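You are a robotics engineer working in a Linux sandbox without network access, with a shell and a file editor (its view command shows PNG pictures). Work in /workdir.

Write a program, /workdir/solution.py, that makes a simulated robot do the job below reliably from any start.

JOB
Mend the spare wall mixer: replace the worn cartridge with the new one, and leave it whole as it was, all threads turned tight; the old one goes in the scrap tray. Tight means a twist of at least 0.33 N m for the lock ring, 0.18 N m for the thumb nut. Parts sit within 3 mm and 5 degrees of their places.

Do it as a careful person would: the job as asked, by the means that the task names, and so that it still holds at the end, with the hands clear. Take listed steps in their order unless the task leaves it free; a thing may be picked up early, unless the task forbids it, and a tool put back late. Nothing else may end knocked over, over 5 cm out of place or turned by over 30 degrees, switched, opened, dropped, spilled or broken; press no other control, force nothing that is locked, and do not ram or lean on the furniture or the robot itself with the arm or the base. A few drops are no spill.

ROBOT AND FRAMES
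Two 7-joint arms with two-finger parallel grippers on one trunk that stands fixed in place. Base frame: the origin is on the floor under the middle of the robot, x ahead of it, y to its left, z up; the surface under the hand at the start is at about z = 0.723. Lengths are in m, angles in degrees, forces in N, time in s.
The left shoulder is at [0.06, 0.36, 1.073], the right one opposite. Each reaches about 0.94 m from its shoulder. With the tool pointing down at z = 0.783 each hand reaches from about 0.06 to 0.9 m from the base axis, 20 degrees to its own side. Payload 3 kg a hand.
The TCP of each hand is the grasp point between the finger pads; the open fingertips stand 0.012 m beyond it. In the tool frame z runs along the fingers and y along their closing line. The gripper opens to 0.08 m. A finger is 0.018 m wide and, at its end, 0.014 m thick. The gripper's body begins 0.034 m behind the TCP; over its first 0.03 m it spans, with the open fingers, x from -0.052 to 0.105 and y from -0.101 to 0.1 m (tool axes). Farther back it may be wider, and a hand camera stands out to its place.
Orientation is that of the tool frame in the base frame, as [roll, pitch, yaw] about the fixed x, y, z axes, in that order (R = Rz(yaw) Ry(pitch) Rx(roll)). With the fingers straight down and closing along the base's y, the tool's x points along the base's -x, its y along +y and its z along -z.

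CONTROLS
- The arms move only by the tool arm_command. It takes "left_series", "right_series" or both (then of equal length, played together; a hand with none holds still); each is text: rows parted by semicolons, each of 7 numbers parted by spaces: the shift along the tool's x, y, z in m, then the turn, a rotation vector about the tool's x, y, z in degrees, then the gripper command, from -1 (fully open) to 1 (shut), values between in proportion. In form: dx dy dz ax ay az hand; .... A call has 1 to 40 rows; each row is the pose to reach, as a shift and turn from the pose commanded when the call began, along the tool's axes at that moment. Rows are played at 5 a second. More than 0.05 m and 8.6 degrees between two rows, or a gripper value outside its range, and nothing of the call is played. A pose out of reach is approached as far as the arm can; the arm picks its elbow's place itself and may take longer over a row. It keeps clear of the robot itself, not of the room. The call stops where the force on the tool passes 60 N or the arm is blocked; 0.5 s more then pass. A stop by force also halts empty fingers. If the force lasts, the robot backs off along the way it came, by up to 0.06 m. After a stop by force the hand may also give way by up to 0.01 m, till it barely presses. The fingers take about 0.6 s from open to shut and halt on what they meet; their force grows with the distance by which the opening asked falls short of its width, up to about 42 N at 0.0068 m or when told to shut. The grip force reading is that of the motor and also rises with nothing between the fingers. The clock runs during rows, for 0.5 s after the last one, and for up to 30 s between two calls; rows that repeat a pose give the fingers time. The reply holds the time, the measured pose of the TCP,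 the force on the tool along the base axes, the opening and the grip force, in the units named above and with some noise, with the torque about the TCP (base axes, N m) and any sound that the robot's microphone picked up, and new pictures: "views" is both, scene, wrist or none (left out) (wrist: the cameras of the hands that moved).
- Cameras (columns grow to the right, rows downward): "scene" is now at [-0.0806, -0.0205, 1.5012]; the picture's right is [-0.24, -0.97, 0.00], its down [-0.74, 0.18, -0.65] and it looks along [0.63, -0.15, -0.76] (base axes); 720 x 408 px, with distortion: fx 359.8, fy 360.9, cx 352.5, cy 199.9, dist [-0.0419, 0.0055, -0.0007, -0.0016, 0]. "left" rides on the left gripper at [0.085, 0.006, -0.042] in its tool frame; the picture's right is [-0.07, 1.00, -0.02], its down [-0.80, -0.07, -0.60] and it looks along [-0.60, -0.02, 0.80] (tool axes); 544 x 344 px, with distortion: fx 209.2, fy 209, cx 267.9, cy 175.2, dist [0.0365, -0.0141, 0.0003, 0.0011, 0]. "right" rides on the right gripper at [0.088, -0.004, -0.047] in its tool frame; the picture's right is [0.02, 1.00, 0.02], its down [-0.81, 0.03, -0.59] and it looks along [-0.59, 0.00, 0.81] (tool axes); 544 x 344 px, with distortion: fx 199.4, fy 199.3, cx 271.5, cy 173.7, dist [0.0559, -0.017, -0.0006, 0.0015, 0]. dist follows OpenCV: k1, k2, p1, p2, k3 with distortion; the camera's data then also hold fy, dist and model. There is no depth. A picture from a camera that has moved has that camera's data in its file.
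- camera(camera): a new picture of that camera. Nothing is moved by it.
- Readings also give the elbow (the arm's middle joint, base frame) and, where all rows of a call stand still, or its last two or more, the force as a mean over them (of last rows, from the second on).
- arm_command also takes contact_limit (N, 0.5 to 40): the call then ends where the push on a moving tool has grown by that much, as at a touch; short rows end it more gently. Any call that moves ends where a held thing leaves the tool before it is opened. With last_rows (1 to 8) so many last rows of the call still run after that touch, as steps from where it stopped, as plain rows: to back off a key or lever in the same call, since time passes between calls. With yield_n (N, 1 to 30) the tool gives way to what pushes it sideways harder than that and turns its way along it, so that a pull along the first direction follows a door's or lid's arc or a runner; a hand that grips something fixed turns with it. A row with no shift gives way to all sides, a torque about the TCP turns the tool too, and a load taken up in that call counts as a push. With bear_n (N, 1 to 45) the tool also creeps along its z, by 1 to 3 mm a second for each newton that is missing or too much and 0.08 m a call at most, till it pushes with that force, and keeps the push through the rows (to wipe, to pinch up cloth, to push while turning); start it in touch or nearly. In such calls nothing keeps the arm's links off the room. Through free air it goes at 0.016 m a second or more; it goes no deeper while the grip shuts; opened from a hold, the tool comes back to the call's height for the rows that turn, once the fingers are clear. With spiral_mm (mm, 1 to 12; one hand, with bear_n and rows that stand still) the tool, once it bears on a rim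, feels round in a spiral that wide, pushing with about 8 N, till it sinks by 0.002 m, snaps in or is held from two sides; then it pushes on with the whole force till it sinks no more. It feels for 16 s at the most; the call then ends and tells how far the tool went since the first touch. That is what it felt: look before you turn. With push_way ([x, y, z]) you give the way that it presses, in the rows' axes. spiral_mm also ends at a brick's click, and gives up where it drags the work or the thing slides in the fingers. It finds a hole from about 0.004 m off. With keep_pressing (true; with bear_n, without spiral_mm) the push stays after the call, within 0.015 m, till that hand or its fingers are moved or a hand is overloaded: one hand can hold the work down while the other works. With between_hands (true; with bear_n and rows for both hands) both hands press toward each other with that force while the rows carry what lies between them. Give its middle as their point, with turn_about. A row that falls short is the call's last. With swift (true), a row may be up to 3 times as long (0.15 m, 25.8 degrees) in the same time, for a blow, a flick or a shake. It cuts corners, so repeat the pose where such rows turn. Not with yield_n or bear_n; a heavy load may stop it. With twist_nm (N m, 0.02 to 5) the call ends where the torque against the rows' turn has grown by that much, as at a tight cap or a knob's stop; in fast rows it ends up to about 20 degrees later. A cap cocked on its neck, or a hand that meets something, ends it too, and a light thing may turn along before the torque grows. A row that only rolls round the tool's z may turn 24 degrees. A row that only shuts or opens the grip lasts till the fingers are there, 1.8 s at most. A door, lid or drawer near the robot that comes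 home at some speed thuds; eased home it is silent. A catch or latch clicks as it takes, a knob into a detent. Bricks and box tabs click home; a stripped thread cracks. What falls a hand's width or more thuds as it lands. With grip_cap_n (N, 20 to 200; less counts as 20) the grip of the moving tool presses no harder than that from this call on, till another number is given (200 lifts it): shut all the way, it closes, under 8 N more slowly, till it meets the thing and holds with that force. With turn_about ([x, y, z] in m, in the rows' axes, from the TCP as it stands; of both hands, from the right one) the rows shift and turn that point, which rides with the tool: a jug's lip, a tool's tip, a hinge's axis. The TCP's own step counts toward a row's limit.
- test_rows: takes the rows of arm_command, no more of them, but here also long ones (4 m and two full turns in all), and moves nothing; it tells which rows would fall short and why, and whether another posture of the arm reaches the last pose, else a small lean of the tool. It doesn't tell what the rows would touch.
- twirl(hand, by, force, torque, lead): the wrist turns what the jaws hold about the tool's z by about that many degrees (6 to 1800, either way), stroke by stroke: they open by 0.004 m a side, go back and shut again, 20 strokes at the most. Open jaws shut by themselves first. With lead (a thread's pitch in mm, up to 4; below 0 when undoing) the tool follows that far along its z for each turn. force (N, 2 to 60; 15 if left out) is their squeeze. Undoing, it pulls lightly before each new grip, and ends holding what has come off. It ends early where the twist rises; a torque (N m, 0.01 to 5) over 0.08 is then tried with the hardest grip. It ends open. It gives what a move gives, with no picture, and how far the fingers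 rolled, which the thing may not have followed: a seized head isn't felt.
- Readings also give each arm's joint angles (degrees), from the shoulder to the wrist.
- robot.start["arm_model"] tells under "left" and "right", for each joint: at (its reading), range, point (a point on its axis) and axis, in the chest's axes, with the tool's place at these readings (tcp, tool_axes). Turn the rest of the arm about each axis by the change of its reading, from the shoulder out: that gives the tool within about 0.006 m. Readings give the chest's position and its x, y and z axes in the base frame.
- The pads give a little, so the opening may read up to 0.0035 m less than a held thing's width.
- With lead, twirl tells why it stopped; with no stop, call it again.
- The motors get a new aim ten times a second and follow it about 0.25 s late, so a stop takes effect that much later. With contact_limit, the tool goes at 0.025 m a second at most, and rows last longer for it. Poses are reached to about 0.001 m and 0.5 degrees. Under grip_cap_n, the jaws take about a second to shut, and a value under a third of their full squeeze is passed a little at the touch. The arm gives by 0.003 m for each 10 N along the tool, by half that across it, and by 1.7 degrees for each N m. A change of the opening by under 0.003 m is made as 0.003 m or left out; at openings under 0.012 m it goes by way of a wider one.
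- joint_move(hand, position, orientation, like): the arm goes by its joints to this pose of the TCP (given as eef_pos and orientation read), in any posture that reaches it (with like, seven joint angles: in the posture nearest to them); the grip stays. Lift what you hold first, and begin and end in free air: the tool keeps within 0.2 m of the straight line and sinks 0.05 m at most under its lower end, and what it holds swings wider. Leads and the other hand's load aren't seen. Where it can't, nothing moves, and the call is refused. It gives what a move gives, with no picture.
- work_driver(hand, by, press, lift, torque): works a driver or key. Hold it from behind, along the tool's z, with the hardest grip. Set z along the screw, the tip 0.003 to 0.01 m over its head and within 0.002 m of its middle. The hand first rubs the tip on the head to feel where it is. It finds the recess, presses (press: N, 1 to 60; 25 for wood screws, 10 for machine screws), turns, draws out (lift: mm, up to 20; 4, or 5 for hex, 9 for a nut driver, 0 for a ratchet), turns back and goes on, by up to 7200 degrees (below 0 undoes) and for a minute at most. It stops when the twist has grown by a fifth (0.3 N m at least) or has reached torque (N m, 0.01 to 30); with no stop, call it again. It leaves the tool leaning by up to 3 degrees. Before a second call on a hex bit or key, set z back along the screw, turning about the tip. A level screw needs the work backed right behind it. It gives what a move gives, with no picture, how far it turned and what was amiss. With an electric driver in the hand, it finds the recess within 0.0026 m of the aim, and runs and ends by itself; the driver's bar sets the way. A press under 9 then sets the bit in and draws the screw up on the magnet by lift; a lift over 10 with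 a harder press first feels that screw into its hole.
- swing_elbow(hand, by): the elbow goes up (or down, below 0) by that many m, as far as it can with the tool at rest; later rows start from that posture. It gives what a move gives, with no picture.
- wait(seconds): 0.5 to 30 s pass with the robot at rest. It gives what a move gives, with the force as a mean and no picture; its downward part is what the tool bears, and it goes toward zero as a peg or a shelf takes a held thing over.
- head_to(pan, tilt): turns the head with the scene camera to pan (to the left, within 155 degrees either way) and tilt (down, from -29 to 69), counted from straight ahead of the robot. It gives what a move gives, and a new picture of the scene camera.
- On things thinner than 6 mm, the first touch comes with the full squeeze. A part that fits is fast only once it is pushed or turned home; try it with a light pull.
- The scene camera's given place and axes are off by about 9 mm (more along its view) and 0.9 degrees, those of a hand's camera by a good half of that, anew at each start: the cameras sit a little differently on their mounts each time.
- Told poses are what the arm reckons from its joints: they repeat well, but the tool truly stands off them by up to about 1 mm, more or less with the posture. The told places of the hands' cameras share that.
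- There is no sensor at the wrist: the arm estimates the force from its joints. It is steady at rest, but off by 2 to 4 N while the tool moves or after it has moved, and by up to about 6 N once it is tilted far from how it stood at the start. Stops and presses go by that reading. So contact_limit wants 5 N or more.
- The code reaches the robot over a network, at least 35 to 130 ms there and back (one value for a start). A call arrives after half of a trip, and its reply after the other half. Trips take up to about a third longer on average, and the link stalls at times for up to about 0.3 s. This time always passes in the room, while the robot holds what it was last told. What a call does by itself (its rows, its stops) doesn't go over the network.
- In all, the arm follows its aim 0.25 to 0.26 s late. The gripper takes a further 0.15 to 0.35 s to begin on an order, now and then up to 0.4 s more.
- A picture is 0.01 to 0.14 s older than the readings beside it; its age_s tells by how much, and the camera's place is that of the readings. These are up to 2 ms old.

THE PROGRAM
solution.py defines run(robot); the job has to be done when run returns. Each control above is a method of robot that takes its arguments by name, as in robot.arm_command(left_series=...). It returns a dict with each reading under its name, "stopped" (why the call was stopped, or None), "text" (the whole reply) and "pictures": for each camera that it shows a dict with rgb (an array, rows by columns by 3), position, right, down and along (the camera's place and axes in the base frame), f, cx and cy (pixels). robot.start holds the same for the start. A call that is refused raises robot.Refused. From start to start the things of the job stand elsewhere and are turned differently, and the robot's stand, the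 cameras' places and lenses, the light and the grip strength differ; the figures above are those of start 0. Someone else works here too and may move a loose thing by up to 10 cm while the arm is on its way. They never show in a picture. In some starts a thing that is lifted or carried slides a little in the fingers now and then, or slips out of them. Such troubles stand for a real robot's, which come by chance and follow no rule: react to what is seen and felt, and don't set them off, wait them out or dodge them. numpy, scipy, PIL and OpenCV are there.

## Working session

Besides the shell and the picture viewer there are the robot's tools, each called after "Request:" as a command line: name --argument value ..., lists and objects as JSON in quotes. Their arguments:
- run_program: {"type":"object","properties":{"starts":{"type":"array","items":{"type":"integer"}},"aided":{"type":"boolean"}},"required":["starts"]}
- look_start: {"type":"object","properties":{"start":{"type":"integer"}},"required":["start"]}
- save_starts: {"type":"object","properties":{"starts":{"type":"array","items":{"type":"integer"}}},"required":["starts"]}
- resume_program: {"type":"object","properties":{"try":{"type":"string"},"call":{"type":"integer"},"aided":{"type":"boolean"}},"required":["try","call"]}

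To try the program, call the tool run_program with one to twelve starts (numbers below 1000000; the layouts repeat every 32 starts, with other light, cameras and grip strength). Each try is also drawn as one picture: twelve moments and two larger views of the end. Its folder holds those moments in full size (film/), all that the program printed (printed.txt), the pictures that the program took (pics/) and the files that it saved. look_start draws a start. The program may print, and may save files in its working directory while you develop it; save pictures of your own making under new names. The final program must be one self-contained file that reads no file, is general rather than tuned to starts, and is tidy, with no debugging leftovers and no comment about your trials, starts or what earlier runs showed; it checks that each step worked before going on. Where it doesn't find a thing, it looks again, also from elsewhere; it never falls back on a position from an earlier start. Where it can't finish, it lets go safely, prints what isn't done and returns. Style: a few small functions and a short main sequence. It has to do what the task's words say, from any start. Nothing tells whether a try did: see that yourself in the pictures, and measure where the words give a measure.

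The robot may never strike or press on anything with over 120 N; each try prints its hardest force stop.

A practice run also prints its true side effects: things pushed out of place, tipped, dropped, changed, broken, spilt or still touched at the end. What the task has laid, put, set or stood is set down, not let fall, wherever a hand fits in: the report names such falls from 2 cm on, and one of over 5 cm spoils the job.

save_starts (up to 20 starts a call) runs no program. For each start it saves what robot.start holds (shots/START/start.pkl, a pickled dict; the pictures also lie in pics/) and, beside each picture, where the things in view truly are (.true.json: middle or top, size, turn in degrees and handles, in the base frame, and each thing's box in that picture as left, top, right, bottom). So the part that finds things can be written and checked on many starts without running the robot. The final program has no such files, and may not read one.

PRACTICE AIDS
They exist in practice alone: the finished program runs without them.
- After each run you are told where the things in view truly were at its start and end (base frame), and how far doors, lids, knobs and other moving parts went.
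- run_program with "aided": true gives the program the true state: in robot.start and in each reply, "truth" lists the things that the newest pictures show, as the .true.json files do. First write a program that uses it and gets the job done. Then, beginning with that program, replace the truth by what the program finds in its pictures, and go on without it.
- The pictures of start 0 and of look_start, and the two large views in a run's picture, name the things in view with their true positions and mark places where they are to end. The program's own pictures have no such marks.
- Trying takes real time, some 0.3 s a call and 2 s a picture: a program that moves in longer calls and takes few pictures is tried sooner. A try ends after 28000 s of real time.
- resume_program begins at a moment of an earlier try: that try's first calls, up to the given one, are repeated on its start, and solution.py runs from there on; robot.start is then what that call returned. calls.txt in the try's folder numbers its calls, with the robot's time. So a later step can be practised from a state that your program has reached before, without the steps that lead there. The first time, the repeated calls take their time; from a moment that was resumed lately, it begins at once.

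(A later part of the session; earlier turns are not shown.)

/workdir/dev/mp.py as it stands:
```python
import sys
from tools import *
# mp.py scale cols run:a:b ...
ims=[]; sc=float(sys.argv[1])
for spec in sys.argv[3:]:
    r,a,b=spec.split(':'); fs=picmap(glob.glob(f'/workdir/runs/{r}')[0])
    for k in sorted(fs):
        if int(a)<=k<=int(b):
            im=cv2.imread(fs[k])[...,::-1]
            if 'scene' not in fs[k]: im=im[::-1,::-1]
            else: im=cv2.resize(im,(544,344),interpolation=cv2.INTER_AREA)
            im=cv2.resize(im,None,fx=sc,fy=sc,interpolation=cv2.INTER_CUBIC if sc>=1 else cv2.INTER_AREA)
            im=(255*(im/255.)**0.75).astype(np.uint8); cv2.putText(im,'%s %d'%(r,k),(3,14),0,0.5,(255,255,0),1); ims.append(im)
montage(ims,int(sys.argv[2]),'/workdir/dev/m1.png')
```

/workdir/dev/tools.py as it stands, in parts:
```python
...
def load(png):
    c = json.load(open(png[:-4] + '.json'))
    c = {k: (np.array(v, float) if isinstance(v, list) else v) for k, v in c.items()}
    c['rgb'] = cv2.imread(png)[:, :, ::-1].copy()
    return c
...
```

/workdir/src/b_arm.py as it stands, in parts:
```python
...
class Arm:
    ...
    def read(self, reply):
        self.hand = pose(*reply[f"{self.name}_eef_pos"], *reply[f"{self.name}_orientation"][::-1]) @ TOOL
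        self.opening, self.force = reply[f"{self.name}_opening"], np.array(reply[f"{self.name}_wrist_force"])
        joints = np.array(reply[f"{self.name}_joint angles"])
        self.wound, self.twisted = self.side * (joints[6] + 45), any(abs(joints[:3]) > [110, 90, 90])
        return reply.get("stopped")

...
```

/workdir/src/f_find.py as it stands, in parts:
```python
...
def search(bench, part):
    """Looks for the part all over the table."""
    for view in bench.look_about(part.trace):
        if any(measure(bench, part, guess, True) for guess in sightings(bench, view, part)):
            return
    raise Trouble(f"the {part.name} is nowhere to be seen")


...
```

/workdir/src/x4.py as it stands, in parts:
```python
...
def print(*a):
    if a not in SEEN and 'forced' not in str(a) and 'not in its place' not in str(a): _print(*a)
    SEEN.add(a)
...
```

Request:
run_program --starts '[149,150,151,152,153,154]' --aided true

```text
start 149: the program ran to its end; ended at 2408 s after 1302 calls; force stops 0; side effects: mx nut on the floor; picture: runs/048_start149/film.png
truly, at the start (base frame, m): new cartridge middle [0.709, -0.032, 0.755], turned 44.0 degrees; cover sleeve middle [0.708, 0.144, 0.812], turned -83.0 degrees; mixer lever middle [0.67, 0.14, 0.842], turned -83.0 degrees; thumb nut middle [0.708, 0.144, 0.863], turned -83.0 degrees; scrap top [0.739, -0.19, 0.718], turned -102.0 degrees; scrap tray middle [0.739, -0.19, 0.728], turned -102.0 degrees
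truly, at the end (base frame, m): new cartridge middle [0.709, -0.032, 0.755], turned 44.0 degrees; cover sleeve middle [0.708, 0.144, 0.812], turned -83.0 degrees; mixer lever middle [0.67, 0.14, 0.84], turned -83.0 degrees; scrap top [0.739, -0.19, 0.718], turned -102.0 degrees; scrap tray middle [0.739, -0.19, 0.728], turned -102.0 degrees; leaflet middle [0.968, 0.237, 0.849], turned -78.0 degrees
Setback: the thumb nut is nowhere to be seen.
                                  ^^^^^^^^^^^^^^^^^^^^^^^^^^^^^^^^^^^^
RuntimeError: too many calls

calls 1302 time 2407.6 cpu 132

start 150: the program ran to its end; ended at 2450 s after 1302 calls; force stops 0; side effects: none; picture: runs/048_start150/film.png
truly, at the start (base frame, m): new cartridge middle [0.787, -0.174, 0.752], turned 101.0 degrees; cover sleeve middle [0.743, 0.025, 0.803], turned -99.0 degrees; mixer lever middle [0.708, 0.03, 0.832], turned -99.0 degrees; thumb nut middle [0.743, 0.025, 0.851], turned -99.0 degrees; scrap top [0.702, -0.318, 0.718], turned -108.0 degrees; scrap tray middle [0.702, -0.318, 0.728], turned -108.0 degrees
truly, at the end (base frame, m): new cartridge middle [0.787, -0.174, 0.752], turned 101.0 degrees; cover sleeve middle [0.743, 0.025, 0.803], turned -99.0 degrees; mixer lever middle [0.708, 0.03, 0.83], turned -99.0 degrees; thumb nut middle [0.62, 0.561, 0.726], turned 115.0 degrees; worn cartridge middle [0.741, 0.025, 0.815], turned -99.0 degrees; scrap top [0.702, -0.318, 0.718], turned -108.0 degrees; scrap tray middle [0.702, -0.318, 0.728], turned -108.0 degrees; leaflet middle [1.001, -0.083, 0.848], turned -110.0 degrees
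Setback: the thumb nut is nowhere to be seen.
                                  ^^^^^^^^^^^^^^^^^^^^^^^^^^^^^^^^^^^^
RuntimeError: too many calls

calls 1302 time 2450.3 cpu 106

start 151: the program ran to its end; ended at 2121 s after 1119 calls; force stops 1, the hardest at 66 N; side effects: none; picture: runs/048_start151/film.png
truly, at the start (base frame, m): new cartridge middle [0.791, -0.183, 0.756], turned -166.0 degrees; cover sleeve middle [0.734, 0.081, 0.806], turned -95.0 degrees; mixer lever middle [0.7, 0.084, 0.832], turned -95.0 degrees; thumb nut middle [0.734, 0.081, 0.853], turned 16.0 degrees; scrap top [0.621, -0.107, 0.723], turned 98.0 degrees; scrap tray middle [0.621, -0.107, 0.732], turned 98.0 degrees
truly, at the end (base frame, m): new cartridge middle [0.733, 0.081, 0.817], turned -94.0 degrees; cover sleeve middle [0.543, 0.178, 0.735], turned -95.0 degrees; mixer lever middle [0.68, 0.307, 0.729], turned -95.0 degrees; lock ring middle [0.53, 0.401, 0.74], turned 87.0 degrees; thumb nut middle [0.532, 0.059, 0.73], turned 78.0 degrees; worn cartridge middle [0.62, -0.108, 0.736], turned 86.0 degrees; scrap top [0.622, -0.108, 0.723], turned 98.0 degrees
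Setback: the part slipped out of the fingers.
Setback: the fingers met something beside the lock ring.
Setback: something stopped the left arm.
The mixer is not mended: the fingers met something beside the lock ring.
calls 1119 time 2121.2 cpu 170

start 152: the program ran to its end; ended at 1696 s after 730 calls; force stops 0; side effects: none; picture: runs/048_start152/film.png
truly, at the start (base frame, m): new cartridge middle [0.657, 0.033, 0.764], turned -43.0 degrees; cover sleeve middle [0.772, 0.154, 0.813], turned -94.0 degrees; mixer lever middle [0.738, 0.156, 0.838], turned -94.0 degrees; thumb nut middle [0.772, 0.154, 0.859], turned 57.0 degrees; scrap top [0.788, -0.1, 0.731], turned 53.0 degrees; scrap tray middle [0.788, -0.1, 0.741], turned 53.0 degrees
truly, at the end (base frame, m): cover sleeve middle [0.771, 0.154, 0.813], turned -94.0 degrees; mixer lever middle [0.739, 0.155, 0.84], turned -93.0 degrees; thumb nut middle [0.772, 0.154, 0.858], turned 179.0 degrees; worn cartridge middle [0.781, -0.098, 0.767], turned -97.0 degrees; scrap top [0.788, -0.1, 0.731], turned 53.0 degrees
Setback: the part slid down in the fingers.
The mixer is mended, and the worn cartridge is in the scrap tray.
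calls 730 time 1696.2 cpu 105

start 153: the program ran to its end; ended at 1541 s after 838 calls; force stops 9, the hardest at 81 N; side effects: none; picture: runs/048_start153/film.png
truly, at the start (base frame, m): new cartridge middle [0.626, -0.218, 0.747], turned -156.0 degrees; cover sleeve middle [0.651, -0.023, 0.795], turned -101.0 degrees; mixer lever middle [0.618, -0.016, 0.822], turned -101.0 degrees; thumb nut middle [0.651, -0.023, 0.841], turned 99.0 degrees; scrap top [0.499, -0.191, 0.715], turned -177.0 degrees; scrap tray middle [0.499, -0.191, 0.724], turned -177.0 degrees; leaflet middle [0.906, -0.191, 0.848], turned -103.0 degrees
truly, at the end (base frame, m): cover sleeve middle [0.651, -0.023, 0.795], turned -101.0 degrees; mixer lever middle [0.618, -0.016, 0.821], turned -100.0 degrees; thumb nut middle [0.451, 0.202, 0.719], turned 163.0 degrees; worn cartridge middle [0.497, -0.192, 0.751], turned -103.0 degrees; scrap top [0.499, -0.191, 0.715], turned -177.0 degrees
Setback: the part slipped out of the fingers.
Setback: something stopped the right arm.
Setback: row 1 steps farther than a row can; nothing moved.
The mixer is not mended: something stopped the right arm.
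calls 834 time 1541.0 cpu 83

start 154: the program ran to its end; ended at 1697 s after 751 calls; force stops 0; side effects: none; picture: runs/048_start154/film.png
truly, at the start (base frame, m): new cartridge middle [0.764, 0.061, 0.771], turned 20.0 degrees; cover sleeve middle [0.615, 0.178, 0.826], turned -88.0 degrees; mixer lever middle [0.577, 0.177, 0.856], turned -88.0 degrees; thumb nut middle [0.615, 0.178, 0.878], turned 178.0 degrees; scrap top [0.62, -0.163, 0.733], turned -91.0 degrees; scrap tray middle [0.62, -0.163, 0.743], turned -91.0 degrees
truly, at the end (base frame, m): cover sleeve middle [0.615, 0.177, 0.826], turned -86.0 degrees; mixer lever middle [0.578, 0.176, 0.857], turned -87.0 degrees; thumb nut middle [0.615, 0.178, 0.877], turned 144.0 degrees; worn cartridge middle [0.616, -0.164, 0.774], turned -91.0 degrees; scrap top [0.621, -0.163, 0.733], turned -91.0 degrees
The mixer is mended, and the worn cartridge is in the scrap tray.
calls 751 time 1697.1 cpu 210
```

```bash
cd /workdir; cp dev/final_v1.py solution.py; grep -n "DROP\|!! fit\|!! take_off" runs/048_start153/log.txt | sed 's/  */ /g' | cut -c1-150 | head -20; n=$(grep "something stopped" runs/048_start153/log.txt | head -1 | awk '{print $1}'); W=210 dev/lg 048_start153 $((n-45)) $((n+22)) | grep -v "FIT\|choose_grip -> None"
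```

```text
31: 76 173.7 ** DROP thumb nut [-61.3 50.5 103.9 0.2 2.7 -1.1]
35: 78 176.7 !! take_off (forced)
140: 348 625.0 !! take_off the part slipped out of the fingers
211: 474 896.1 ** DROP cover sleeve [-178. -34.7 16. 0.2 14.4 0. ]
355: 747 1438.7 !! fit something stopped the right arm
362: 754 1447.5 !! fit something stopped the right arm
369: 763 1459.3 !! fit something stopped the right arm
376: 772 1472.0 !! fit something stopped the right arm
 711 1369.0 measure -> MEASURED lever [0.5 0.5 101.8 0.4 -2.6 -1.5] tilt 3 TRUE@711 [-33.2 -0. 98.5] yaw 1 tilt 3 (6s)
 711 1369.0 fit thumb nut
 715 1384.5 . joint_move {'position': [0.4493, 0.2497, 1.0797], 'orientation': [180, 0, 180], 'like': [15, -15, 5, 135, 0, 60, 20]} z 369.0 open 80.0 F [-1.1, 1.7, 1.5] 
 717 1390.3 . {12} z 63.1 open 80.0 F [-0.2, 1.1, 0.2] 
 724 1400.3 measure -> MEASURED thumb nut [-350.1 344. 11.1 -40.6 90. 0. ] tilt 90 TRUE@724 [-342.9 338.7 -1.5] yaw -46 tilt 89 
 724 1400.3 tip_over thumb nut
 724 1400.3 choose_grip -> left [-344. 338.8 18.7 -40.6 45. -0. ] w 22.9 
 729 1410.7 . {10} z 19.1 open 43.2 F [-0.5, 0.1, 2.2] 
 733 1414.7 grasp -> opening 21.6 
 733 1414.7 set_down [-242.9 180.4 11.9 -6.9 20. 0. ]
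 735 1421.2 . {6} z 18.4 open 20.8 F [-0.2, 0.0, -0.4] 
 737 1423.0 . {6} z 17.3 open 30.8 F [0.4, 1.1, -1.5] 
 746 1435.0 . joint_move {'position': [0.4497, -0.2493, 1.0808], 'orientation': [180, 0, 180], 'like': [15, -15, 5, 135, 0, 60, 20]} z 370.1 open 79.6 F [-0.5, -0.7, 0.7] 
 747 1438.7 . {} z 128.2 open 79.6 F [-0.2, 1.5, -1.6] the force on the tool passed its limit at 68 N (the readings are from after the stop) (hand on the other arm); 
 747 1438.7 !! measure something stopped the right arm
 747 1438.7 !! fit something stopped the right arm
 749 1440.6 . {6} z 126.2 open 79.6 F [0.0, -1.1, 1.0] 
 753 1446.2 fit thumb nut
 754 1447.5 . {} z 147.1 open 80.0 F [1.0, 1.6, 0.4] the force on the tool passed its limit at 61 N (the readings are from after the stop) (hand on the other arm); 
 754 1447.5 !! measure something stopped the right arm
 754 1447.5 !! fit something stopped the right arm
 756 1449.3 . {6} z 145.5 open 80.0 F [-0.2, -0.8, 2.8] 
 760 1454.3 fit thumb nut
 763 1459.3 . {} z 55.5 open 79.6 F [0.9, -2.3, 1.1] the force on the tool passed its limit at 81 N (the readings are from after the stop) (hand on the other arm); 
 763 1459.3 !! measure something stopped the right arm
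 763 1459.3 !! fit something stopped the right arm
 765 1460.8 . {6} z 54.0 open 79.6 F [0.5, -1.1, 1.1] 
 769 1466.0 fit thumb nut
```

```bash
cd /workdir && grep -n "DROP\|!! fit\|!! take_off" runs/048_start151/log.txt | sed 's/  */ /g' | cut -c1-150 | head -24; n=$(grep "met something beside" runs/048_start151/log.txt | head -1 | awk '{print $1}'); W=190 dev/lg 048_start151 $((n-45)) $((n+30)) | grep -v "choose_grip -> None" | tail -50
```

```text
36: 108 268.3 ** DROP thumb nut [-86.5 64.7 82.6 -0.4 1.8 -2.8]
40: 110 271.1 !! take_off (forced)
116: 252 625.8 !! take_off the part slipped out of the fingers
130: 277 665.7 ** DROP lock ring [-83.9 -0.9 53.3 -0.1 5. -0.9]
134: 279 668.6 !! take_off (forced)
171: 340 761.5 ** DROP worn cartridge [-18.9 -4.9 97.9 -1. -4.1 1.4]
253: 468 981.7 ** DROP lock ring [-84.5 44.4 9.4 0.1 -1.8 0.4]
334: 568 1149.5 ** DROP new cartridge [-145.6 -301.5 15. -31. 2.5 -2.5]
338: 570 1152.4 !! fit (forced)
382: 654 1289.6 ** DROP lock ring [-29.6 -5.6 149.9 -0.1 2.1 -0.4]
386: 656 1293.0 !! fit (forced)
422: 704 1374.2 !! fit the part slipped out of the fingers
450: 724 1407.9 !! fit the fingers met something beside the lock ring
478: 744 1444.3 !! fit something stopped the left arm
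509: 767 1485.0 !! fit the part slipped out of the fingers
586: 835 1612.2 !! fit the fingers met something beside the lock ring
705:1006 1896.8 !! fit the fingers met something beside the lock ring
728:1031 1945.5 !! fit the fingers met something beside the lock ring
749:1051 1985.0 !! fit the fingers met something beside the lock ring
770:1071 2026.3 !! fit the fingers met something beside the lock ring
791:1090 2065.6 !! fit the fingers met something beside the lock ring
812:1109 2104.5 !! fit the fingers met something beside the lock ring
 704 1374.2 !! tip_over the part slipped out of the fingers
 704 1374.2 !! fit the part slipped out of the fingers
 706 1376.4 . {6} z 71.5 open 16.0 F [-0.8, -0.9, 0.3] 
 710 1381.7 fit lock ring
 712 1384.9 . {12} z 66.9 open 80.0 F [-0.4, -1.3, 1.8] 
 719 1395.4 FIT lock ring x3 0.38 at [-169.6 -6.8 0.7 5.3 0. 0. ] tilt 0 TRUE@703 [-221.8 -33.6 -0.3] yaw -12 tilt 180 
 719 1395.4 FIT lock ring x3 0.52 at [-169.8 -6. 1. 12.4 -0.1 4.2] tilt 4 TRUE@703 [-221.8 -33.6 -0.3] yaw -12 tilt 180 
 719 1395.4 FIT lock ring x3 0.19 at [-171.8 -7.7 20.5 61.2 90. 0. ] tilt 90 TRUE@703 [-221.8 -33.6 -0.3] yaw -12 tilt 180 
 719 1395.4 FIT lock ring x3 0.28 at [-171.1 -9.6 24.7 -109.7 82.6 -180. ] tilt 97 TRUE@703 [-221.8 -33.6 -0.3] yaw -12 tilt 180 
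 719 1395.4 FIT lock ring x3 0.25 at [-168.5 -5.9 23. -116.8 90. 0. ] tilt 90 TRUE@703 [-221.8 -33.6 -0.3] yaw -12 tilt 180 
 719 1395.4 FIT lock ring x3 0.29 at [-163.6 1. 3.7 -119.8 47.3 0. ] tilt 47 TRUE@703 [-221.8 -33.6 -0.3] yaw -12 tilt 180 
 719 1395.4 FIT lock ring x3 0.19 at [-183.3 -23.1 21.6 47.9 90. 0. ] tilt 90 TRUE@703 [-221.8 -33.6 -0.3] yaw -12 tilt 180 
 719 1395.4 FIT lock ring x3 0.48 at [-169.5 -6.4 0.6 65.5 -3.6 -0. ] tilt 4 TRUE@703 [-221.8 -33.6 -0.3] yaw -12 tilt 180 
 719 1395.4 FIT lock ring x3 0.18 at [-160.2 15.5 20. -116.5 90. 0. ] tilt 90 TRUE@703 [-221.8 -33.6 -0.3] yaw -12 tilt 180 
 719 1395.4 FIT lock ring x3 0.52 at [-169.2 -6.2 24.8 57. -3.3 180. ] tilt 177 TRUE@703 [-221.8 -33.6 -0.3] yaw -12 tilt 180 
 719 1395.4 FIT lock ring x3 0.49 at [-169.8 -6.7 25.4 -174.7 0. 180. ] tilt 180 TRUE@703 [-221.8 -33.6 -0.3] yaw -12 tilt 180 
 719 1395.4 FIT lock ring x3 0.52 at [-169.1 -6.1 24.8 -144.7 3.5 178.9] tilt 176 TRUE@703 [-221.8 -33.6 -0.3] yaw -12 tilt 180 
 719 1395.4 measure -> MEASURED lock ring [-169.8 -6.7 25.4 -174.7 0. 180. ] tilt 180 TRUE@703 [-221.8 -33.6 -0.3] yaw -12 tilt 180 (4s)
 719 1395.4 tip_over lock ring
 719 1395.4 choose_grip -> left [-169.8 -6.7 17.8 5.3 45. 0. ] w 41.5 
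 722 1403.8 FIT lock ring x1 0.44 at [-169.8 -6.8 25.4 -174.7 0. 180. ] tilt 180 TRUE@703 [-221.8 -33.6 -0.3] yaw -12 tilt 180 
 724 1407.9 . {10} z 23.1 open 62.0 F [-2.2, -0.1, -1.4] 
 724 1407.9 !! grasp the fingers met something beside the lock ring
 724 1407.9 !! tip_over the fingers met something beside the lock ring
 724 1407.9 !! fit the fingers met something beside the lock ring
 726 1410.0 . {6} z 22.7 open 72.0 F [-3.2, -0.5, -0.6] 
 730 1416.0 fit lock ring
 737 1428.4 FIT lock ring x3 0.35 at [-169.6 -6.3 0.6 5.3 0. 0. ] tilt 0 TRUE@703 [-221.8 -33.6 -0.3] yaw -12 tilt 180 
 737 1428.4 FIT lock ring x3 0.50 at [-169.9 -7.1 0.8 20.8 3.5 -2.2] tilt 4 TRUE@703 [-221.8 -33.6 -0.3] yaw -12 tilt 180 
 737 1428.4 FIT lock ring x3 0.22 at [-169.9 -6.3 22.3 65.8 90. 0. ] tilt 90 TRUE@703 [-221.8 -33.6 -0.3] yaw -12 tilt 180 
 737 1428.4 FIT lock ring x3 0.26 at [-171.5 -10. 25.3 -114.2 88.4 -180. ] tilt 92 TRUE@703 [-221.8 -33.6 -0.3] yaw -12 tilt 180 
 737 1428.4 FIT lock ring x3 0.22 at [-170.1 -5.7 22.4 -115.6 90. 0. ] tilt 90 TRUE@703 [-221.8 -33.6 -0.3] yaw -12 tilt 180 
 737 1428.4 FIT lock ring x3 0.24 at [-170.1 -5.2 22.3 62.9 87.3 -180. ] tilt 93 TRUE@703 [-221.8 -33.6 -0.3] yaw -12 tilt 180 
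 737 1428.4 FIT lock ring x3 0.18 at [-160.2 16.4 20.4 -115.4 90. 0. ] tilt 90 TRUE@703 [-221.8 -33.6 -0.3] yaw -12 tilt 180 
 737 1428.4 FIT lock ring x3 0.51 at [-170. -7.2 24.7 52.2 3.7 180. ] tilt 176 TRUE@703 [-221.8 -33.6 -0.3] yaw -12 tilt 180 
 737 1428.4 FIT lock ring x3 0.17 at [-180.6 -28.9 21.3 66.8 90. 0. ] tilt 90 TRUE@703 [-221.8 -33.6 -0.3] yaw -12 tilt 180 
 737 1428.4 FIT lock ring x3 0.25 at [-173.4 -20.8 28. -91.9 52.9 -180. ] tilt 127 TRUE@703 [-221.8 -33.6 -0.3] yaw -12 tilt 180 
 737 1428.4 FIT lock ring x3 0.46 at [-169.6 -6.4 25.2 -174.7 0. 180. ] tilt 180 TRUE@703 [-221.8 -33.6 -0.3] yaw -12 tilt 180 
 737 1428.4 FIT lock ring x3 0.51 at [-170.1 -7.6 27.2 -123.8 3.7 180. ] tilt 176 TRUE@703 [-221.8 -33.6 -0.3] yaw -12 tilt 180 
 737 1428.4 measure -> MEASURED lock ring [-169.6 -6.4 25.2 -174.7 0. 180. ] tilt 180 TRUE@703 [-221.8 -33.6 -0.3] yaw -12 tilt 180 (4s)
 737 1428.4 tip_over lock ring
 737 1428.4 choose_grip -> left [-169.6 -6.4 17.6 5.3 45. 0. ] w 41.5 
 740 1437.0 FIT lock ring x1 0.39 at [-168.8 -6. 25.2 -174.7 0. 180. ] tilt 180 TRUE@703 [-221.8 -33.6 -0.3] yaw -12 tilt 180 
 742 1441.3 . {10} z 19.7 open 61.0 F [-1.7, -0.1, -1.1] 
 744 1444.3 . {} z 29.5 open 61.0 F [-0.4, 0.6, -1.0] the arm was blocked (hand on something outside); 
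 744 1444.3 !! grasp something stopped the left arm
 744 1444.3 !! tip_over something stopped the left arm
 744 1444.3 !! fit something stopped the left arm
 746 1446.1 . {6} z 27.9 open 71.0 F [0.3, 0.7, -1.4] 
 750 1452.2 fit lock ring
```

```bash
cd /workdir && python3 - <<'E'
import pickle
C=pickle.load(open('/workdir/runs/048_start153/calls.pkl','rb'))
for c in C:
    if 715<=c[0]<=747 and c[1]!='camera':
        r=c[3]; print(c[0],c[1][:5],r['left_eef_pos'],r['left_orientation'],[int(x) for x in r['left_joint angles']],r['left_elbow'])
r=C[746][3]; print(r['right_eef_pos'],r['right_orientation'],r['right_joint angles'],r['right_elbow'])
E
cat dev/jt.py
```

```text
715 joint [0.4493, 0.2499, 1.0795] [180.0, 0.2, -179.8] [13, -25, 2, 143, 1, 61, 15] [-0.0012, 0.3708, 1.394]
716 arm_c [0.3799, 0.3763, 0.8211] [179.7, -0.2, -87.1] [-11, 0, 9, 169, 1, 11, 88] [0.1392, 0.3631, 1.3901]
717 arm_c [0.3798, 0.3767, 0.7736] [179.6, -0.2, -87.3] [-6, 12, 1, 167, -8, 1, 95] [0.2069, 0.375, 1.3639]
718 arm_c [0.3799, 0.3778, 0.7736] [-179.8, 0.3, -86.8] [-4, 12, -1, 167, -8, 0, 96] [0.208, 0.372, 1.3641]
720 arm_c [0.3803, 0.3766, 0.7733] [-180.0, 0.0, 114.5] [-37, 15, 20, 162, -58, 6, -25] [0.203, 0.4341, 1.3569]
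721 arm_c [0.3801, 0.377, 0.7732] [-180.0, 0.0, 93.1] [-44, 16, 25, 161, -62, 7, -43] [0.1999, 0.446, 1.3549]
723 arm_c [0.3802, 0.3771, 0.7737] [-179.8, 0.2, -177.0] [-23, 13, 8, 164, -44, 2, 32] [0.206, 0.4091, 1.3609]
725 arm_c [0.3797, 0.3775, 0.7647] [-179.9, -45.0, 128.1] [-20, 27, 27, 142, -47, 62, -1] [0.2699, 0.3979, 1.3212]
726 arm_c [0.3797, 0.3767, 0.765] [179.9, -45.2, 128.3] [-20, 27, 27, 142, -47, 63, -1] [0.2699, 0.3979, 1.3212]
728 arm_c [0.3796, 0.3767, 0.7649] [179.9, -45.1, 127.8] [-20, 27, 27, 142, -48, 62, -1] [0.2691, 0.3969, 1.3211]
729 arm_c [0.3796, 0.3768, 0.7296] [179.9, -45.2, 127.8] [-18, 33, 24, 139, -52, 61, 2] [0.2959, 0.4029, 1.294]
730 arm_c [0.3796, 0.3768, 0.7297] [179.9, -45.1, 128.3] [-18, 33, 24, 139, -51, 61, 2] [0.2959, 0.4029, 1.294]
731 arm_c [0.3806, 0.3779, 0.7286] [-179.6, -44.8, 127.9] [-18, 33, 24, 139, -51, 60, 1] [0.2961, 0.4049, 1.2939]
732 arm_c [0.38, 0.3769, 0.7299] [179.9, -45.1, 128.3] [-18, 33, 24, 139, -51, 61, 2] [0.296, 0.403, 1.2949]
733 arm_c [0.38, 0.3768, 0.7298] [179.9, -45.1, 128.3] [-18, 33, 24, 139, -51, 61, 2] [0.2958, 0.4032, 1.2942]
734 arm_c [0.4428, 0.2037, 0.7416] [-179.8, 25.1, 161.7] [-34, 38, 42, 142, -139, 23, 115] [0.2921, 0.4528, 1.2831]
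735 arm_c [0.4421, 0.2032, 0.7289] [-179.8, 25.0, 161.6] [-44, 47, 48, 143, -137, 30, 104] [0.2961, 0.507, 1.2451]
736 arm_c [0.4419, 0.2034, 0.7279] [-179.8, 25.0, 161.6] [-44, 48, 48, 143, -137, 31, 104] [0.2959, 0.507, 1.2439]
737 arm_c [0.4419, 0.2035, 0.7278] [-179.8, 25.0, 161.6] [-46, 49, 49, 144, -137, 32, 103] [0.295, 0.514, 1.239]
738 arm_c [0.442, 0.2033, 0.7279] [-179.8, 25.0, 161.6] [-46, 49, 49, 144, -137, 32, 103] [0.295, 0.514, 1.239]
739 arm_c [0.442, 0.2039, 0.7967] [-179.8, 24.9, 161.6] [-55, 38, 60, 149, -124, 26, 96] [0.2481, 0.5051, 1.2969]
740 arm_c [0.442, 0.2038, 0.7966] [-179.8, 25.0, 161.6] [-55, 38, 60, 149, -124, 26, 96] [0.2481, 0.5051, 1.2969]
741 arm_c [0.442, 0.2038, 0.7966] [-179.8, 25.0, 161.6] [-55, 38, 60, 149, -124, 26, 96] [0.2481, 0.5051, 1.2969]
742 arm_c [0.4421, 0.2041, 0.8214] [-179.8, 24.9, 161.6] [-58, 32, 64, 150, -119, 22, 94] [0.228, 0.49, 1.3211]
743 arm_c [0.4266, 0.2647, 0.8707] [-179.8, 20.3, 165.2] [-59, -1, 58, 163, -69, -7, 54] [0.1391, 0.355, 1.3899]
744 arm_c [0.4265, 0.2647, 0.8707] [-179.8, 20.3, 165.2] [-59, -1, 58, 163, -69, -7, 54] [0.1391, 0.355, 1.3899]
745 arm_c [0.4264, 0.2647, 0.8708] [-179.9, 20.3, 165.2] [-59, -1, 58, 163, -69, -7, 54] [0.1391, 0.355, 1.3899]
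746 joint [0.4265, 0.2647, 0.8707] [-179.8, 20.3, 165.2] [-59, -1, 58, 163, -69, -7, 54] [0.1391, 0.355, 1.3899]
747 arm_c [0.4283, 0.3023, 0.8602] [178.1, 18.2, 164.1] [-61, 0, 55, 163, -71, -4, 49] [0.1439, 0.3742, 1.388]
[0.4489, 0.164, 0.8387] [173.6, -4.4, 154.7] [32.5, 35.8, 20.9, 108.5, -11.2, 32.8, 83.9] [0.253, -0.202, 1.284]
import pickle,glob,numpy as np,sys
np.set_printoptions(precision=0,suppress=True,linewidth=200)
for d in sorted(glob.glob('/workdir/runs/'+sys.argv[1])):
    try: C=pickle.load(open(d+'/calls.pkl','rb'))
    except: continue
    out=[]
    for h in ('left','right'):
        J=np.array([c[3][h+'_joint angles'] for c in C if h+'_joint angles' in c[3]]); n=[c[0] for c in C if h+'_joint angles' in c[3]]
        bad=(abs(J[:,[0,2]])>100).any(1)
        if bad.any(): out.append(f'{h} first {n[bad.argmax()]} n={bad.sum()} min {J.min(0)[:3]} max {J.max(0)[:3]}')
    k=sum('out of reach' in c[3]['text'] for c in C)
    if out or k: print(d.split('/')[-1],'oor',k,*out)
```

```bash
cd /workdir && W=170 dev/lg 048_start151 656 1052 | grep -v "choose_grip -> None\|FIT\|{6}\|{12}\|measure -> False\|!! tip_over\|!! fit\|fit lock\|joint_move" | head -75; cd dev;  python3 mp.py 0.75 3 048_start151:713:722 048_start151:1020:1030
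```

```text
 656 1293.0 . wait {'seconds': 1} z 359.9 open 79.5 F [1.8, 0.2, -0.3] 
 656 1293.0 !! insert (forced)
 682 1333.2 search lock ring
 694 1352.1 measure -> MEASURED lock ring [-222.2 -33.6 25.4 -174.7 0. 180. ] tilt 180 TRUE@694 [-221.8 -33.6 -0.3] yaw -12 tilt 180 (4s)
 694 1352.1 tip_over lock ring
 694 1352.1 choose_grip -> left [-222.2 -33.6 17.8 -174.7 -15. 0. ] w 41.5 
 701 1369.1 . {10} z 18.4 open 61.0 F [1.2, 0.4, 0.1] 
 703 1371.6 grasp -> opening 43.0 
 703 1371.6 set_down [-227.2 300. 34.9 -0. 75. 180. ]
 704 1374.2 . {} z 73.5 open 5.5 F [-0.6, -2.4, 0.3] the held thing left the tool; 
 704 1374.2 !! set_down the part slipped out of the fingers
 719 1395.4 measure -> MEASURED lock ring [-169.8 -6.7 25.4 -174.7 0. 180. ] tilt 180 TRUE@703 [-221.8 -33.6 -0.3] yaw -12 tilt 180 (4s)
 719 1395.4 tip_over lock ring
 719 1395.4 choose_grip -> left [-169.8 -6.7 17.8 5.3 45. 0. ] w 41.5 
 724 1407.9 . {10} z 23.1 open 62.0 F [-2.2, -0.1, -1.4] 
 724 1407.9 !! grasp the fingers met something beside the lock ring
 737 1428.4 measure -> MEASURED lock ring [-169.6 -6.4 25.2 -174.7 0. 180. ] tilt 180 TRUE@703 [-221.8 -33.6 -0.3] yaw -12 tilt 180 (4s)
 737 1428.4 tip_over lock ring
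 737 1428.4 choose_grip -> left [-169.6 -6.4 17.6 5.3 45. 0. ] w 41.5 
 742 1441.3 . {10} z 19.7 open 61.0 F [-1.7, -0.1, -1.1] 
 744 1444.3 . {} z 29.5 open 61.0 F [-0.4, 0.6, -1.0] the arm was blocked (hand on something outside); 
 744 1444.3 !! grasp something stopped the left arm
 757 1464.3 measure -> MEASURED lock ring [-169.8 -6.7 25.4 -174.7 0. 180. ] tilt 180 TRUE@703 [-221.8 -33.6 -0.3] yaw -12 tilt 180 (4s)
 757 1464.3 tip_over lock ring
 757 1464.3 choose_grip -> left [-169.8 -6.7 17.8 5.3 45. 0. ] w 41.5 
 762 1477.2 . {10} z 20.7 open 61.7 F [-1.8, 0.7, -0.6] 
 766 1481.4 ** MOVED lock ring since 703 [0.511, 0.068, 0.732] -107.0 -> [0.565, 0.09, 0.733] -86.0 180 hand [565.5 90.1 739.7]
 766 1481.4 grasp -> opening 42.0 
 766 1481.4 set_down [-252.8 300. 34.9 180. 75. 180. ]
 767 1485.0 . {} z 40.5 open 24.0 F [-2.2, -1.0, -0.6] the held thing left the tool; 
 767 1485.0 !! set_down the part slipped out of the fingers
 780 1505.5 measure -> MEASURED lock ring [-117.2 86.4 25.1 -174.7 0. 180. ] tilt 180 TRUE@780 [-117.4 86.5 -0.3] yaw 13 tilt 180 (4s)
 780 1505.5 tip_over lock ring
 780 1505.5 choose_grip -> left [-117.2 86.4 17.5 5.3 0. 0. ] w 41.5 
 785 1516.6 . {10} z 17.3 open 61.7 F [1.3, -1.0, 0.5] 
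 789 1520.8 grasp -> opening 42.8 
 789 1520.8 set_down [-240. 300. 26.6 180. 0. 180. ]
 805 1551.1 measure -> MEASURED lock ring [-239.3 300.1 27.2 -162.5 0.6 176.5] tilt 176 TRUE@792 [-239.7 301.2 -0.3] yaw 8 tilt 180 (4s)
 805 1551.1 tip_over lock ring
 805 1551.1 choose_grip -> left [-239.4 300.9 18.4 -82.9 -25. 0. ] w 41.5 
 810 1564.6 . {10} z 18.2 open 62.0 F [1.0, -0.6, -0.2] 
 814 1568.8 grasp -> opening 41.8 
 814 1568.8 set_down [-227. 300.4 25.6 -86.1 10.2 101.6]
 829 1596.5 measure -> MEASURED lock ring [-219.6 300.6 22.4 -177.9 90. 0. ] tilt 90 TRUE@829 [-233.5 299.7 -0.3] yaw -178 tilt 90 (3s)
 829 1596.5 tip_over lock ring
 829 1596.5 choose_grip -> left [-232.1 300.1 22.4 -177.9 50. 0. ] w 41.5 
 835 1612.2 . {10} z 35.2 open 61.0 F [-0.1, -1.1, 1.3] 
 835 1612.2 !! grasp the fingers met something beside the lock ring
 841 1620.4 take_off thumb nut
 851 1637.7 measure -> MEASURED thumb nut [-163.9 -99.2 11.4 -0.6 90. 0. ] tilt 90 TRUE@851 [-155.4 -99.8 -6.3] yaw 178 tilt 88 
 851 1637.7 take_off lever
 861 1659.4 measure -> MEASURED lever [-40.6 220.2 0. 0.1 0. 0. ] tilt 0 TRUE@861 [-75.5 219.9 -0.3] yaw 0 tilt 0 (5s)
 861 1659.4 take_off cover sleeve
 871 1682.2 measure -> MEASURED cover sleeve [-199.6 79.6 -0.1 5.3 0. 0. ] tilt 0 TRUE@871 [-200. 78.9 -0.3] yaw 0 tilt 0 
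 871 1682.2 take_off lock ring
 881 1699.1 measure -> MEASURED lock ring [-219.4 300.5 22.2 -178.6 90. 0. ] tilt 90 TRUE@881 [-233.5 299.7 -0.3] yaw -178 tilt 90 
 881 1699.1 scrap worn cartridge
 884 1706.7 spot_tray -> [619.8 -108.6 719.3 7.4] true [[0.622, -0.108, 0.732], 98.0] 
 893 1720.6 measure -> MEASURED worn cartridge [-60.8 -198.7 16.4 -179.3 90. 0. ] tilt 90 TRUE@893 [-97. -198.8 0.7] yaw -179 tilt 90 (3s)
 903 1740.9 measure -> MEASURED thumb nut [-163.9 -99.1 11.5 -0.2 90. 0. ] tilt 90 TRUE@903 [-155.4 -99.8 -6.3] yaw 178 tilt 88 
 903 1740.9 choose_grip -> left [-155.7 -99.2 18.7 -0.2 0. 0. ] w 23.6 
 908 1750.2 . {10} z 18.9 open 44.0 F [0.5, -1.1, -0.1] 
 910 1752.2 grasp -> opening 22.0 
 910 1752.2 set_down [-208.6 -39.3 11.8 -5.5 90. 0. ]
 925 1777.8 measure -> MEASURED thumb nut [-209. -39.2 11.5 -5.4 90. 0. ] tilt 90 TRUE@925 [-200. -40.6 -6.3] yaw 173 tilt 88 
 925 1777.8 fit new cartridge
 933 1794.6 measure -> MEASURED new cartridge [-0.4 0. 62.5 -1.2 3.1 1.2] tilt 3 TRUE@933 [-0.8 -1.1 60.7] yaw 2 tilt 4 
 933 1794.6 choose_grip -> left [0. 0. 118.5 -1.2 0. 0. ] w 8.1 
 937 1803.7 . {10} z 118.3 open 27.8 F [1.0, -2.1, 1.6] 
 941 1807.2 grasp -> opening 7.7 
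 951 1815.5 push 118.3 -1,-2,-5 | 118.3 1,-2,-12 | 118.3 -4,-1,-17 | 118.3 -4,-1,-26 | 121.3 0,-1,-27 | 130.4 -6,0,-5 | 136.7 1,-0,1 | 138.0 -0,-2,-1 | 141.0 1,1,-2 | 140
 952 1816.4 . {25} z 144.5 open 7.7 F [-0.8, 0.5, -1.1] 
 952 1816.4 insert new cartridge
 954 1817.5 fit_mixer -> True [735.13, 81.19, 719.21, -5.28] s 1.011 mount [1.5 -0.7 -8.6 1.3 5. 2.6] 
 958 1822.7 . {7} z 136.3 open 7.7 F [0.4, -0.6, 3.7] 
```

View /workdir/dev/m1.png

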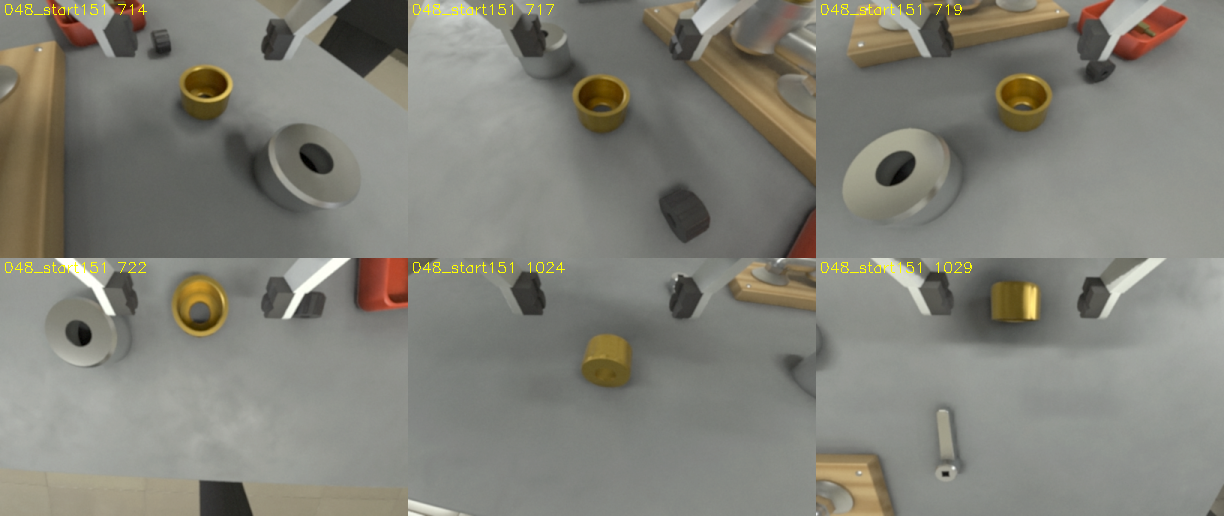

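```bash
cd /workdir && python3 - <<'E'
import pickle,glob,re
C=pickle.load(open('/workdir/runs/048_start153/calls.pkl','rb'))
print([l for l in C[742][3]['text'].split('\n') if not re.match(r'(left|right)_|chest|head|time',l)], [k for k in C[742][3] if not re.match(r'(left|right)_|chest|head|time',k)])
C=pickle.load(open('/workdir/runs/048_start151/calls.pkl','rb'))
for n in (724,835,1006,1031,1051):
    r=C[n-1][3]; print(n,r['left_eef_pos'],r['left_orientation'],[int(x) for x in r['left_joint angles']],r['left_wrist_force'],r['left_ft_torque'],r['stopped'][:110])
for f in sorted(glob.glob('/workdir/runs/0[234]*/log.txt')):
    L=open(f).read().split('\n'); g=None
    for l in L:
        m=re.search(r'choose_grip -> (\w+) \[(.*?)\] w (\S+)',l)
        if m:
            v=[float(x) for x in m[2].split()]; g=(l.split()[0],m[1],v,m[3]) if len(v)>4 and abs(v[4])>=39 else None
        m=re.search(r"limit': 10\} z (\S+).*?(TOUCH|$)",l)
        if m and g: print(f.split('/')[-2],*g,'->',m[1],m[2]); g=None
E
```

```text
["left hand out of reach, approached as far as the arm can: row 3 (row 3: the arm can't take that pose from this posture; short by 0.023 m and 2.0 degrees)", "left joints allow a turn about the tool's z of: [280.0, -190.0]"] ['stopped', 'text', 'left hand out of reach, approached as far as the arm can', "left joints allow a turn about the tool's z of", 'truth']Traceback (most recent call last):
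  File "<stdin>", line 6, in <module>
TypeError: 'NoneType' object is not subscriptable
```

```bash
cd /workdir && python3 - <<'E'
import pickle,glob,re
C=pickle.load(open('/workdir/runs/048_start151/calls.pkl','rb'))
for n in (723,724,834,835,1005,1006,1031,1051):
    r=C[n-1][3]; print(n,r['left_eef_pos'],r['left_orientation'],[int(x) for x in r['left_joint angles']],r['left_wrist_force'],r['left_ft_torque'],r['stopped'],r.get('left hand out of reach, approached as far as the arm can'))
for f in sorted(glob.glob('/workdir/runs/0[234]*/log.txt')):
    L=open(f).read().split('\n'); g=None
    for l in L:
        m=re.search(r'choose_grip -> (\w+) \[(.*?)\] w (\S+)',l)
        if m:
            v=[float(x) for x in m[2].split()]; g=(l.split()[0],m[1],v,m[3]) if len(v)>4 and abs(v[4])>=39 else None
        m=re.search(r"limit': 10\} z (\S+).*?(TOUCH|$)",l)
        if m and g: print(f.split('/')[-2],*g,'->',m[1],m[2]); g=None
E
```

```text
723 [0.5655, 0.0899, 0.7767] [179.7, -45.1, -179.7] [0, 59, 30, 78, -7, 88, 30] [-1.7, 1.5, -1.6] [0.0, -0.17, 0.12] None None
724 [0.5679, 0.089, 0.7424] [-180.0, -44.5, -179.8] [1, 63, 28, 76, -8, 85, 29] [-2.2, -0.1, -1.4] [-0.06, -0.06, -0.04] None None
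834 [0.5321, 0.4009, 0.7939] [179.1, -49.8, -2.3] [-98, 76, 62, 144, -162, 37, -96] [-2.0, -3.2, -0.5] [-0.08, -0.19, 0.0] None None
835 [0.5329, 0.4018, 0.7545] [178.5, -49.2, -2.4] [-108, 98, 56, 142, -163, 42, -120] [-0.1, -1.1, 1.3] [-0.07, 0.06, 0.16] None row 12 (row 12: joint 2, 5 at its end (1 is at the shoulder); short by 0.006 m and 1.0 degrees)
1005 [0.5308, 0.4018, 0.7943] [-179.9, -50.1, -4.4] [-98, 74, 62, 144, -163, 36, -96] [0.4, -3.9, 0.0] [0.21, -0.14, 0.14] None None
1006 [0.5319, 0.4028, 0.7547] [-179.9, -49.6, -4.9] [-109, 98, 56, 142, -163, 41, -122] [-1.3, -0.6, 2.2] [0.01, 0.06, 0.01] None row 12 (row 12: joint 2, 5 at its end (1 is at the shoulder); short by 0.005 m and 1.0 degrees)
1031 [0.5328, 0.4025, 0.7548] [179.7, -49.3, -3.5] [-109, 98, 56, 142, -163, 42, -121] [1.1, -2.3, 1.9] [-0.04, 0.23, 0.17] None row 12 (row 12: joint 2, 5 at its end (1 is at the shoulder); short by 0.006 m and 1.0 degrees)
1051 [0.5324, 0.402, 0.7545] [-180.0, -49.1, -3.5] [-109, 98, 56, 142, -164, 43, -121] [-1.0, -0.9, 4.2] [-0.07, 0.42, 0.03] None row 12 (row 12: joint 2, 5 at its end (1 is at the shoulder); short by 0.006 m and 1.0 degrees)
025_start8 65 right [-220.6, -301.3, 19.0, -0.1, 45.0, 0.0] 27.6 -> 19.4 
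025_start8 260 right [-228.6, -157.7, 23.3, 172.9, 50.0, 0.0] 46.5 -> 23.5 
029_start7 601 left [1.7, 292.2, 22.2, 103.0, 50.0, 0.0] 42.2 -> 22.2 
030_start1 572 left [-223.5, 282.0, 24.2, -178.8, 50.0, 0.0] 46.1 -> 24.8 
030_start11 639 left [-192.9, 32.1, 17.3, -14.7, 45.0, 0.0] 42.3 -> 17.2 
030_start11 663 left [-250.7, -112.1, 23.1, 0.5, 50.0, -0.0] 42.3 -> 23.1 
030_start19 452 right [-191.3, -311.3, 19.0, -9.6, 45.0, 0.0] 24.7 -> 18.4 
032_start21 222 left [0.0, 0.0, 135.0, 0.0, -40.0, 0.0] 9.0 -> 135.1 
042_start117 219 left [0.0, 0.0, 134.7, -0.3, -40.0, 0.0] 9.0 -> 134.9 
042_start125 293 left [0.0, 0.0, 121.8, 0.4, -40.0, -0.0] 8.1 -> 121.7 
043_start125 214 left [0.0, 0.0, 121.7, 0.2, -40.0, -0.0] 8.1 -> 122.0 
043_start157 218 left [0.0, 0.0, 121.4, 0.5, -40.0, -0.0] 8.1 -> 121.8 
043_start189 236 left [0.0, 0.0, 121.8, -0.5, -40.0, -0.0] 8.1 -> 121.8 
048_start151 719 left [-169.8, -6.7, 17.8, 5.3, 45.0, 0.0] 41.5 -> 23.1 
048_start151 737 left [-169.6, -6.4, 17.6, 5.3, 45.0, 0.0] 41.5 -> 19.7 
048_start151 757 left [-169.8, -6.7, 17.8, 5.3, 45.0, 0.0] 41.5 -> 20.7 
048_start151 829 left [-232.1, 300.1, 22.4, -177.9, 50.0, 0.0] 41.5 -> 35.2 
048_start151 1000 left [-232.1, 300.0, 22.4, -179.1, 50.0, 0.0] 41.5 -> 35.5 
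048_start151 1024 left [-232.3, 300.0, 22.5, -178.2, 50.0, 0.0] 41.5 -> 35.6 
048_start151 1044 left [-232.2, 299.9, 22.3, -178.2, 50.0, 0.0] 41.5 -> 35.3 
048_start151 1064 left [-232.4, 300.1, 22.4, -179.6, 50.0, 0.0] 41.5 -> 31.3 
048_start151 1084 left [-232.1, 300.0, 22.2, -178.4, 50.0, 0.0] 41.5 -> 35.3 
048_start151 1103 left [-232.1, 300.1, 22.5, -178.5, 50.0, 0.0] 41.5 -> 38.2 
048_start153 724 left [-344.0, 338.8, 18.7, -40.6, 45.0, -0.0] 22.9 -> 19.1 
048_start154 491 left [-251.8, -250.8, 25.3, 5.2, 50.0, 0.0] 45.9 -> 25.1 
```

```bash
cd /workdir && python3 - <<'E'
import pickle,glob,re
s=pickle.load(open('shots/0/start.pkl','rb'))
m=s['arm_model']['left']
print([j['range'] for j in (m['joints'] if 'joints' in m else m)] )
for d in sorted(glob.glob('/workdir/runs/04[1-8]*/calls.pkl')):
    C=pickle.load(open(d,'rb')); k=0
    for c in C:
        for h in('left','right'):
            t=c[3].get(h+' hand out of reach, approached as far as the arm can')
            if t:
                k+=1
                if k<=3: print(d.split('/')[-2],c[0],h,[round(x,2) for x in c[3][h+'_eef_pos']],[int(x) for x in c[3][h+'_orientation']],[int(x) for x in c[3][h+'_joint angles']],re.sub(r".*short by","",t),c[4]['held'])
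    if k>3: print('   ...',k)
E
```

```text
Traceback (most recent call last):
  File "<stdin>", line 4, in <module>
TypeError: string indices must be integers, not 'str'
```

```bash
cd /workdir && python3 - <<'E'
import pickle,glob,re
s=pickle.load(open('shots/0/start.pkl','rb'))
m=s['arm_model']['left']
for k,v in m.items():
    if isinstance(v,(list,tuple)) and isinstance(v[0],dict):
        for j in v: print(j)
    else: print(k,v)
for d in sorted(glob.glob('/workdir/runs/04[1-8]*/calls.pkl')):
    C=pickle.load(open(d,'rb')); k=0
    for c in C:
        for h in('left','right'):
            t=c[3].get(h+' hand out of reach, approached as far as the arm can')
            if t:
                k+=1
                if k<=3: print(d.split('/')[-2],c[0],h,[round(x,2) for x in c[3][h+'_eef_pos']],[int(x) for x in c[3][h+'_orientation']],[int(x) for x in c[3][h+'_joint angles']],re.sub(r".*short by","",t),c[4]['held'])
    if k>3: print('   ...',k)
E
```

```text
at [14.11, -2.15, 5.22, 125.91, 0.21, 56.23, 19.24]
range [[-164.0, 164.0], [-99.0, 99.0], [-164.0, 164.0], [6.0, 174.0], [-164.0, 164.0], [-33.0, 179.0], [-209.0, 119.0]]
point [[0.06, 0.36, 0.0], [0.06, 0.36, 0.0], [0.0485, 0.3629, 0.3158], [0.1263, 0.3356, 0.3189], [0.471, 0.2152, 0.174], [0.471, 0.2152, 0.174], [0.5541, 0.1863, 0.067]]
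axis [[0.0, 0.0, -1.0], [0.2439, 0.9698, 0.0], [0.0363, -0.0091, -0.9993], [0.3311, 0.9436, 0.0034], [-0.785, 0.2734, 0.5559], [0.3292, 0.9443, 0.0004], [-0.0001, -0.0004, 1.0]]
slides [False, False, False, False, False, False, False]
tcp [0.5541, 0.1863, -0.033]
tool_axes [[-1.0, -0.0003, -0.0001], [-0.0003, 1.0, 0.0004], [0.0001, 0.0004, -1.0]]
041_start109 263 right [0.69, 0.14, 0.89] [154, 0, -142] [26, 75, 24, 26, 1, 80, -4]  0.004 m and 8.0 degrees) None
042_start120 277 right [0.74, 0.07, 0.91] [154, 0, -151] [20, 75, 21, 25, 4, 81, -2]  0.002 m and 4.0 degrees) None
042_start126 261 right [0.68, 0.15, 0.91] [153, 0, -139] [27, 75, 22, 25, 5, 83, -7]  0.005 m and 8.0 degrees) None
043_start141 270 right [0.7, 0.14, 0.89] [152, 0, -150] [24, 74, 25, 30, 2, 75, 1]  0.004 m and 9.0 degrees) None
043_start144 510 left [0.43, 0.43, 0.75] [179, 19, -167] [-9, 29, -1, 163, 0, -32, 2]  0.005 m and 0.0 degrees) None
047_start148 1151 left [0.55, -0.08, 0.77] [179, -37, 122] [39, 84, 20, 25, -27, 109, -8]  0.003 m and 7.0 degrees) new cartridge
048_start151 835 left [0.53, 0.4, 0.75] [178, -49, -2] [-108, 98, 56, 142, -163, 42, -120]  0.006 m and 1.0 degrees) None
048_start151 1006 left [0.53, 0.4, 0.75] [-179, -49, -4] [-109, 98, 56, 142, -163, 41, -122]  0.005 m and 1.0 degrees) None
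048_start151 1016 left [0.53, 0.4, 0.8] [180, 0, -105] [-91, 98, 83, 134, -101, 91, 118]  0.0 m and 6.0 degrees) None
   ... 9
048_start152 298 right [0.74, 0.07, 0.91] [153, 0, -151] [21, 76, 21, 23, 5, 82, -3]  0.002 m and 3.0 degrees) None
048_start153 743 left [0.43, 0.26, 0.87] [-179, 20, 165] [-59, -1, 58, 163, -69, -7, 54]  0.023 m and 2.0 degrees) None
048_start153 789 right [0.46, 0.21, 0.8] [176, -9, 146] [25, 51, 32, 92, -23, 40, 98]  0.008 m and 3.0 degrees) None
048_start153 791 right [0.46, 0.21, 0.8] [177, -11, 156] [20, 56, 39, 88, -28, 47, 90]  0.001 m and 4.0 degrees) None
   ... 11
```

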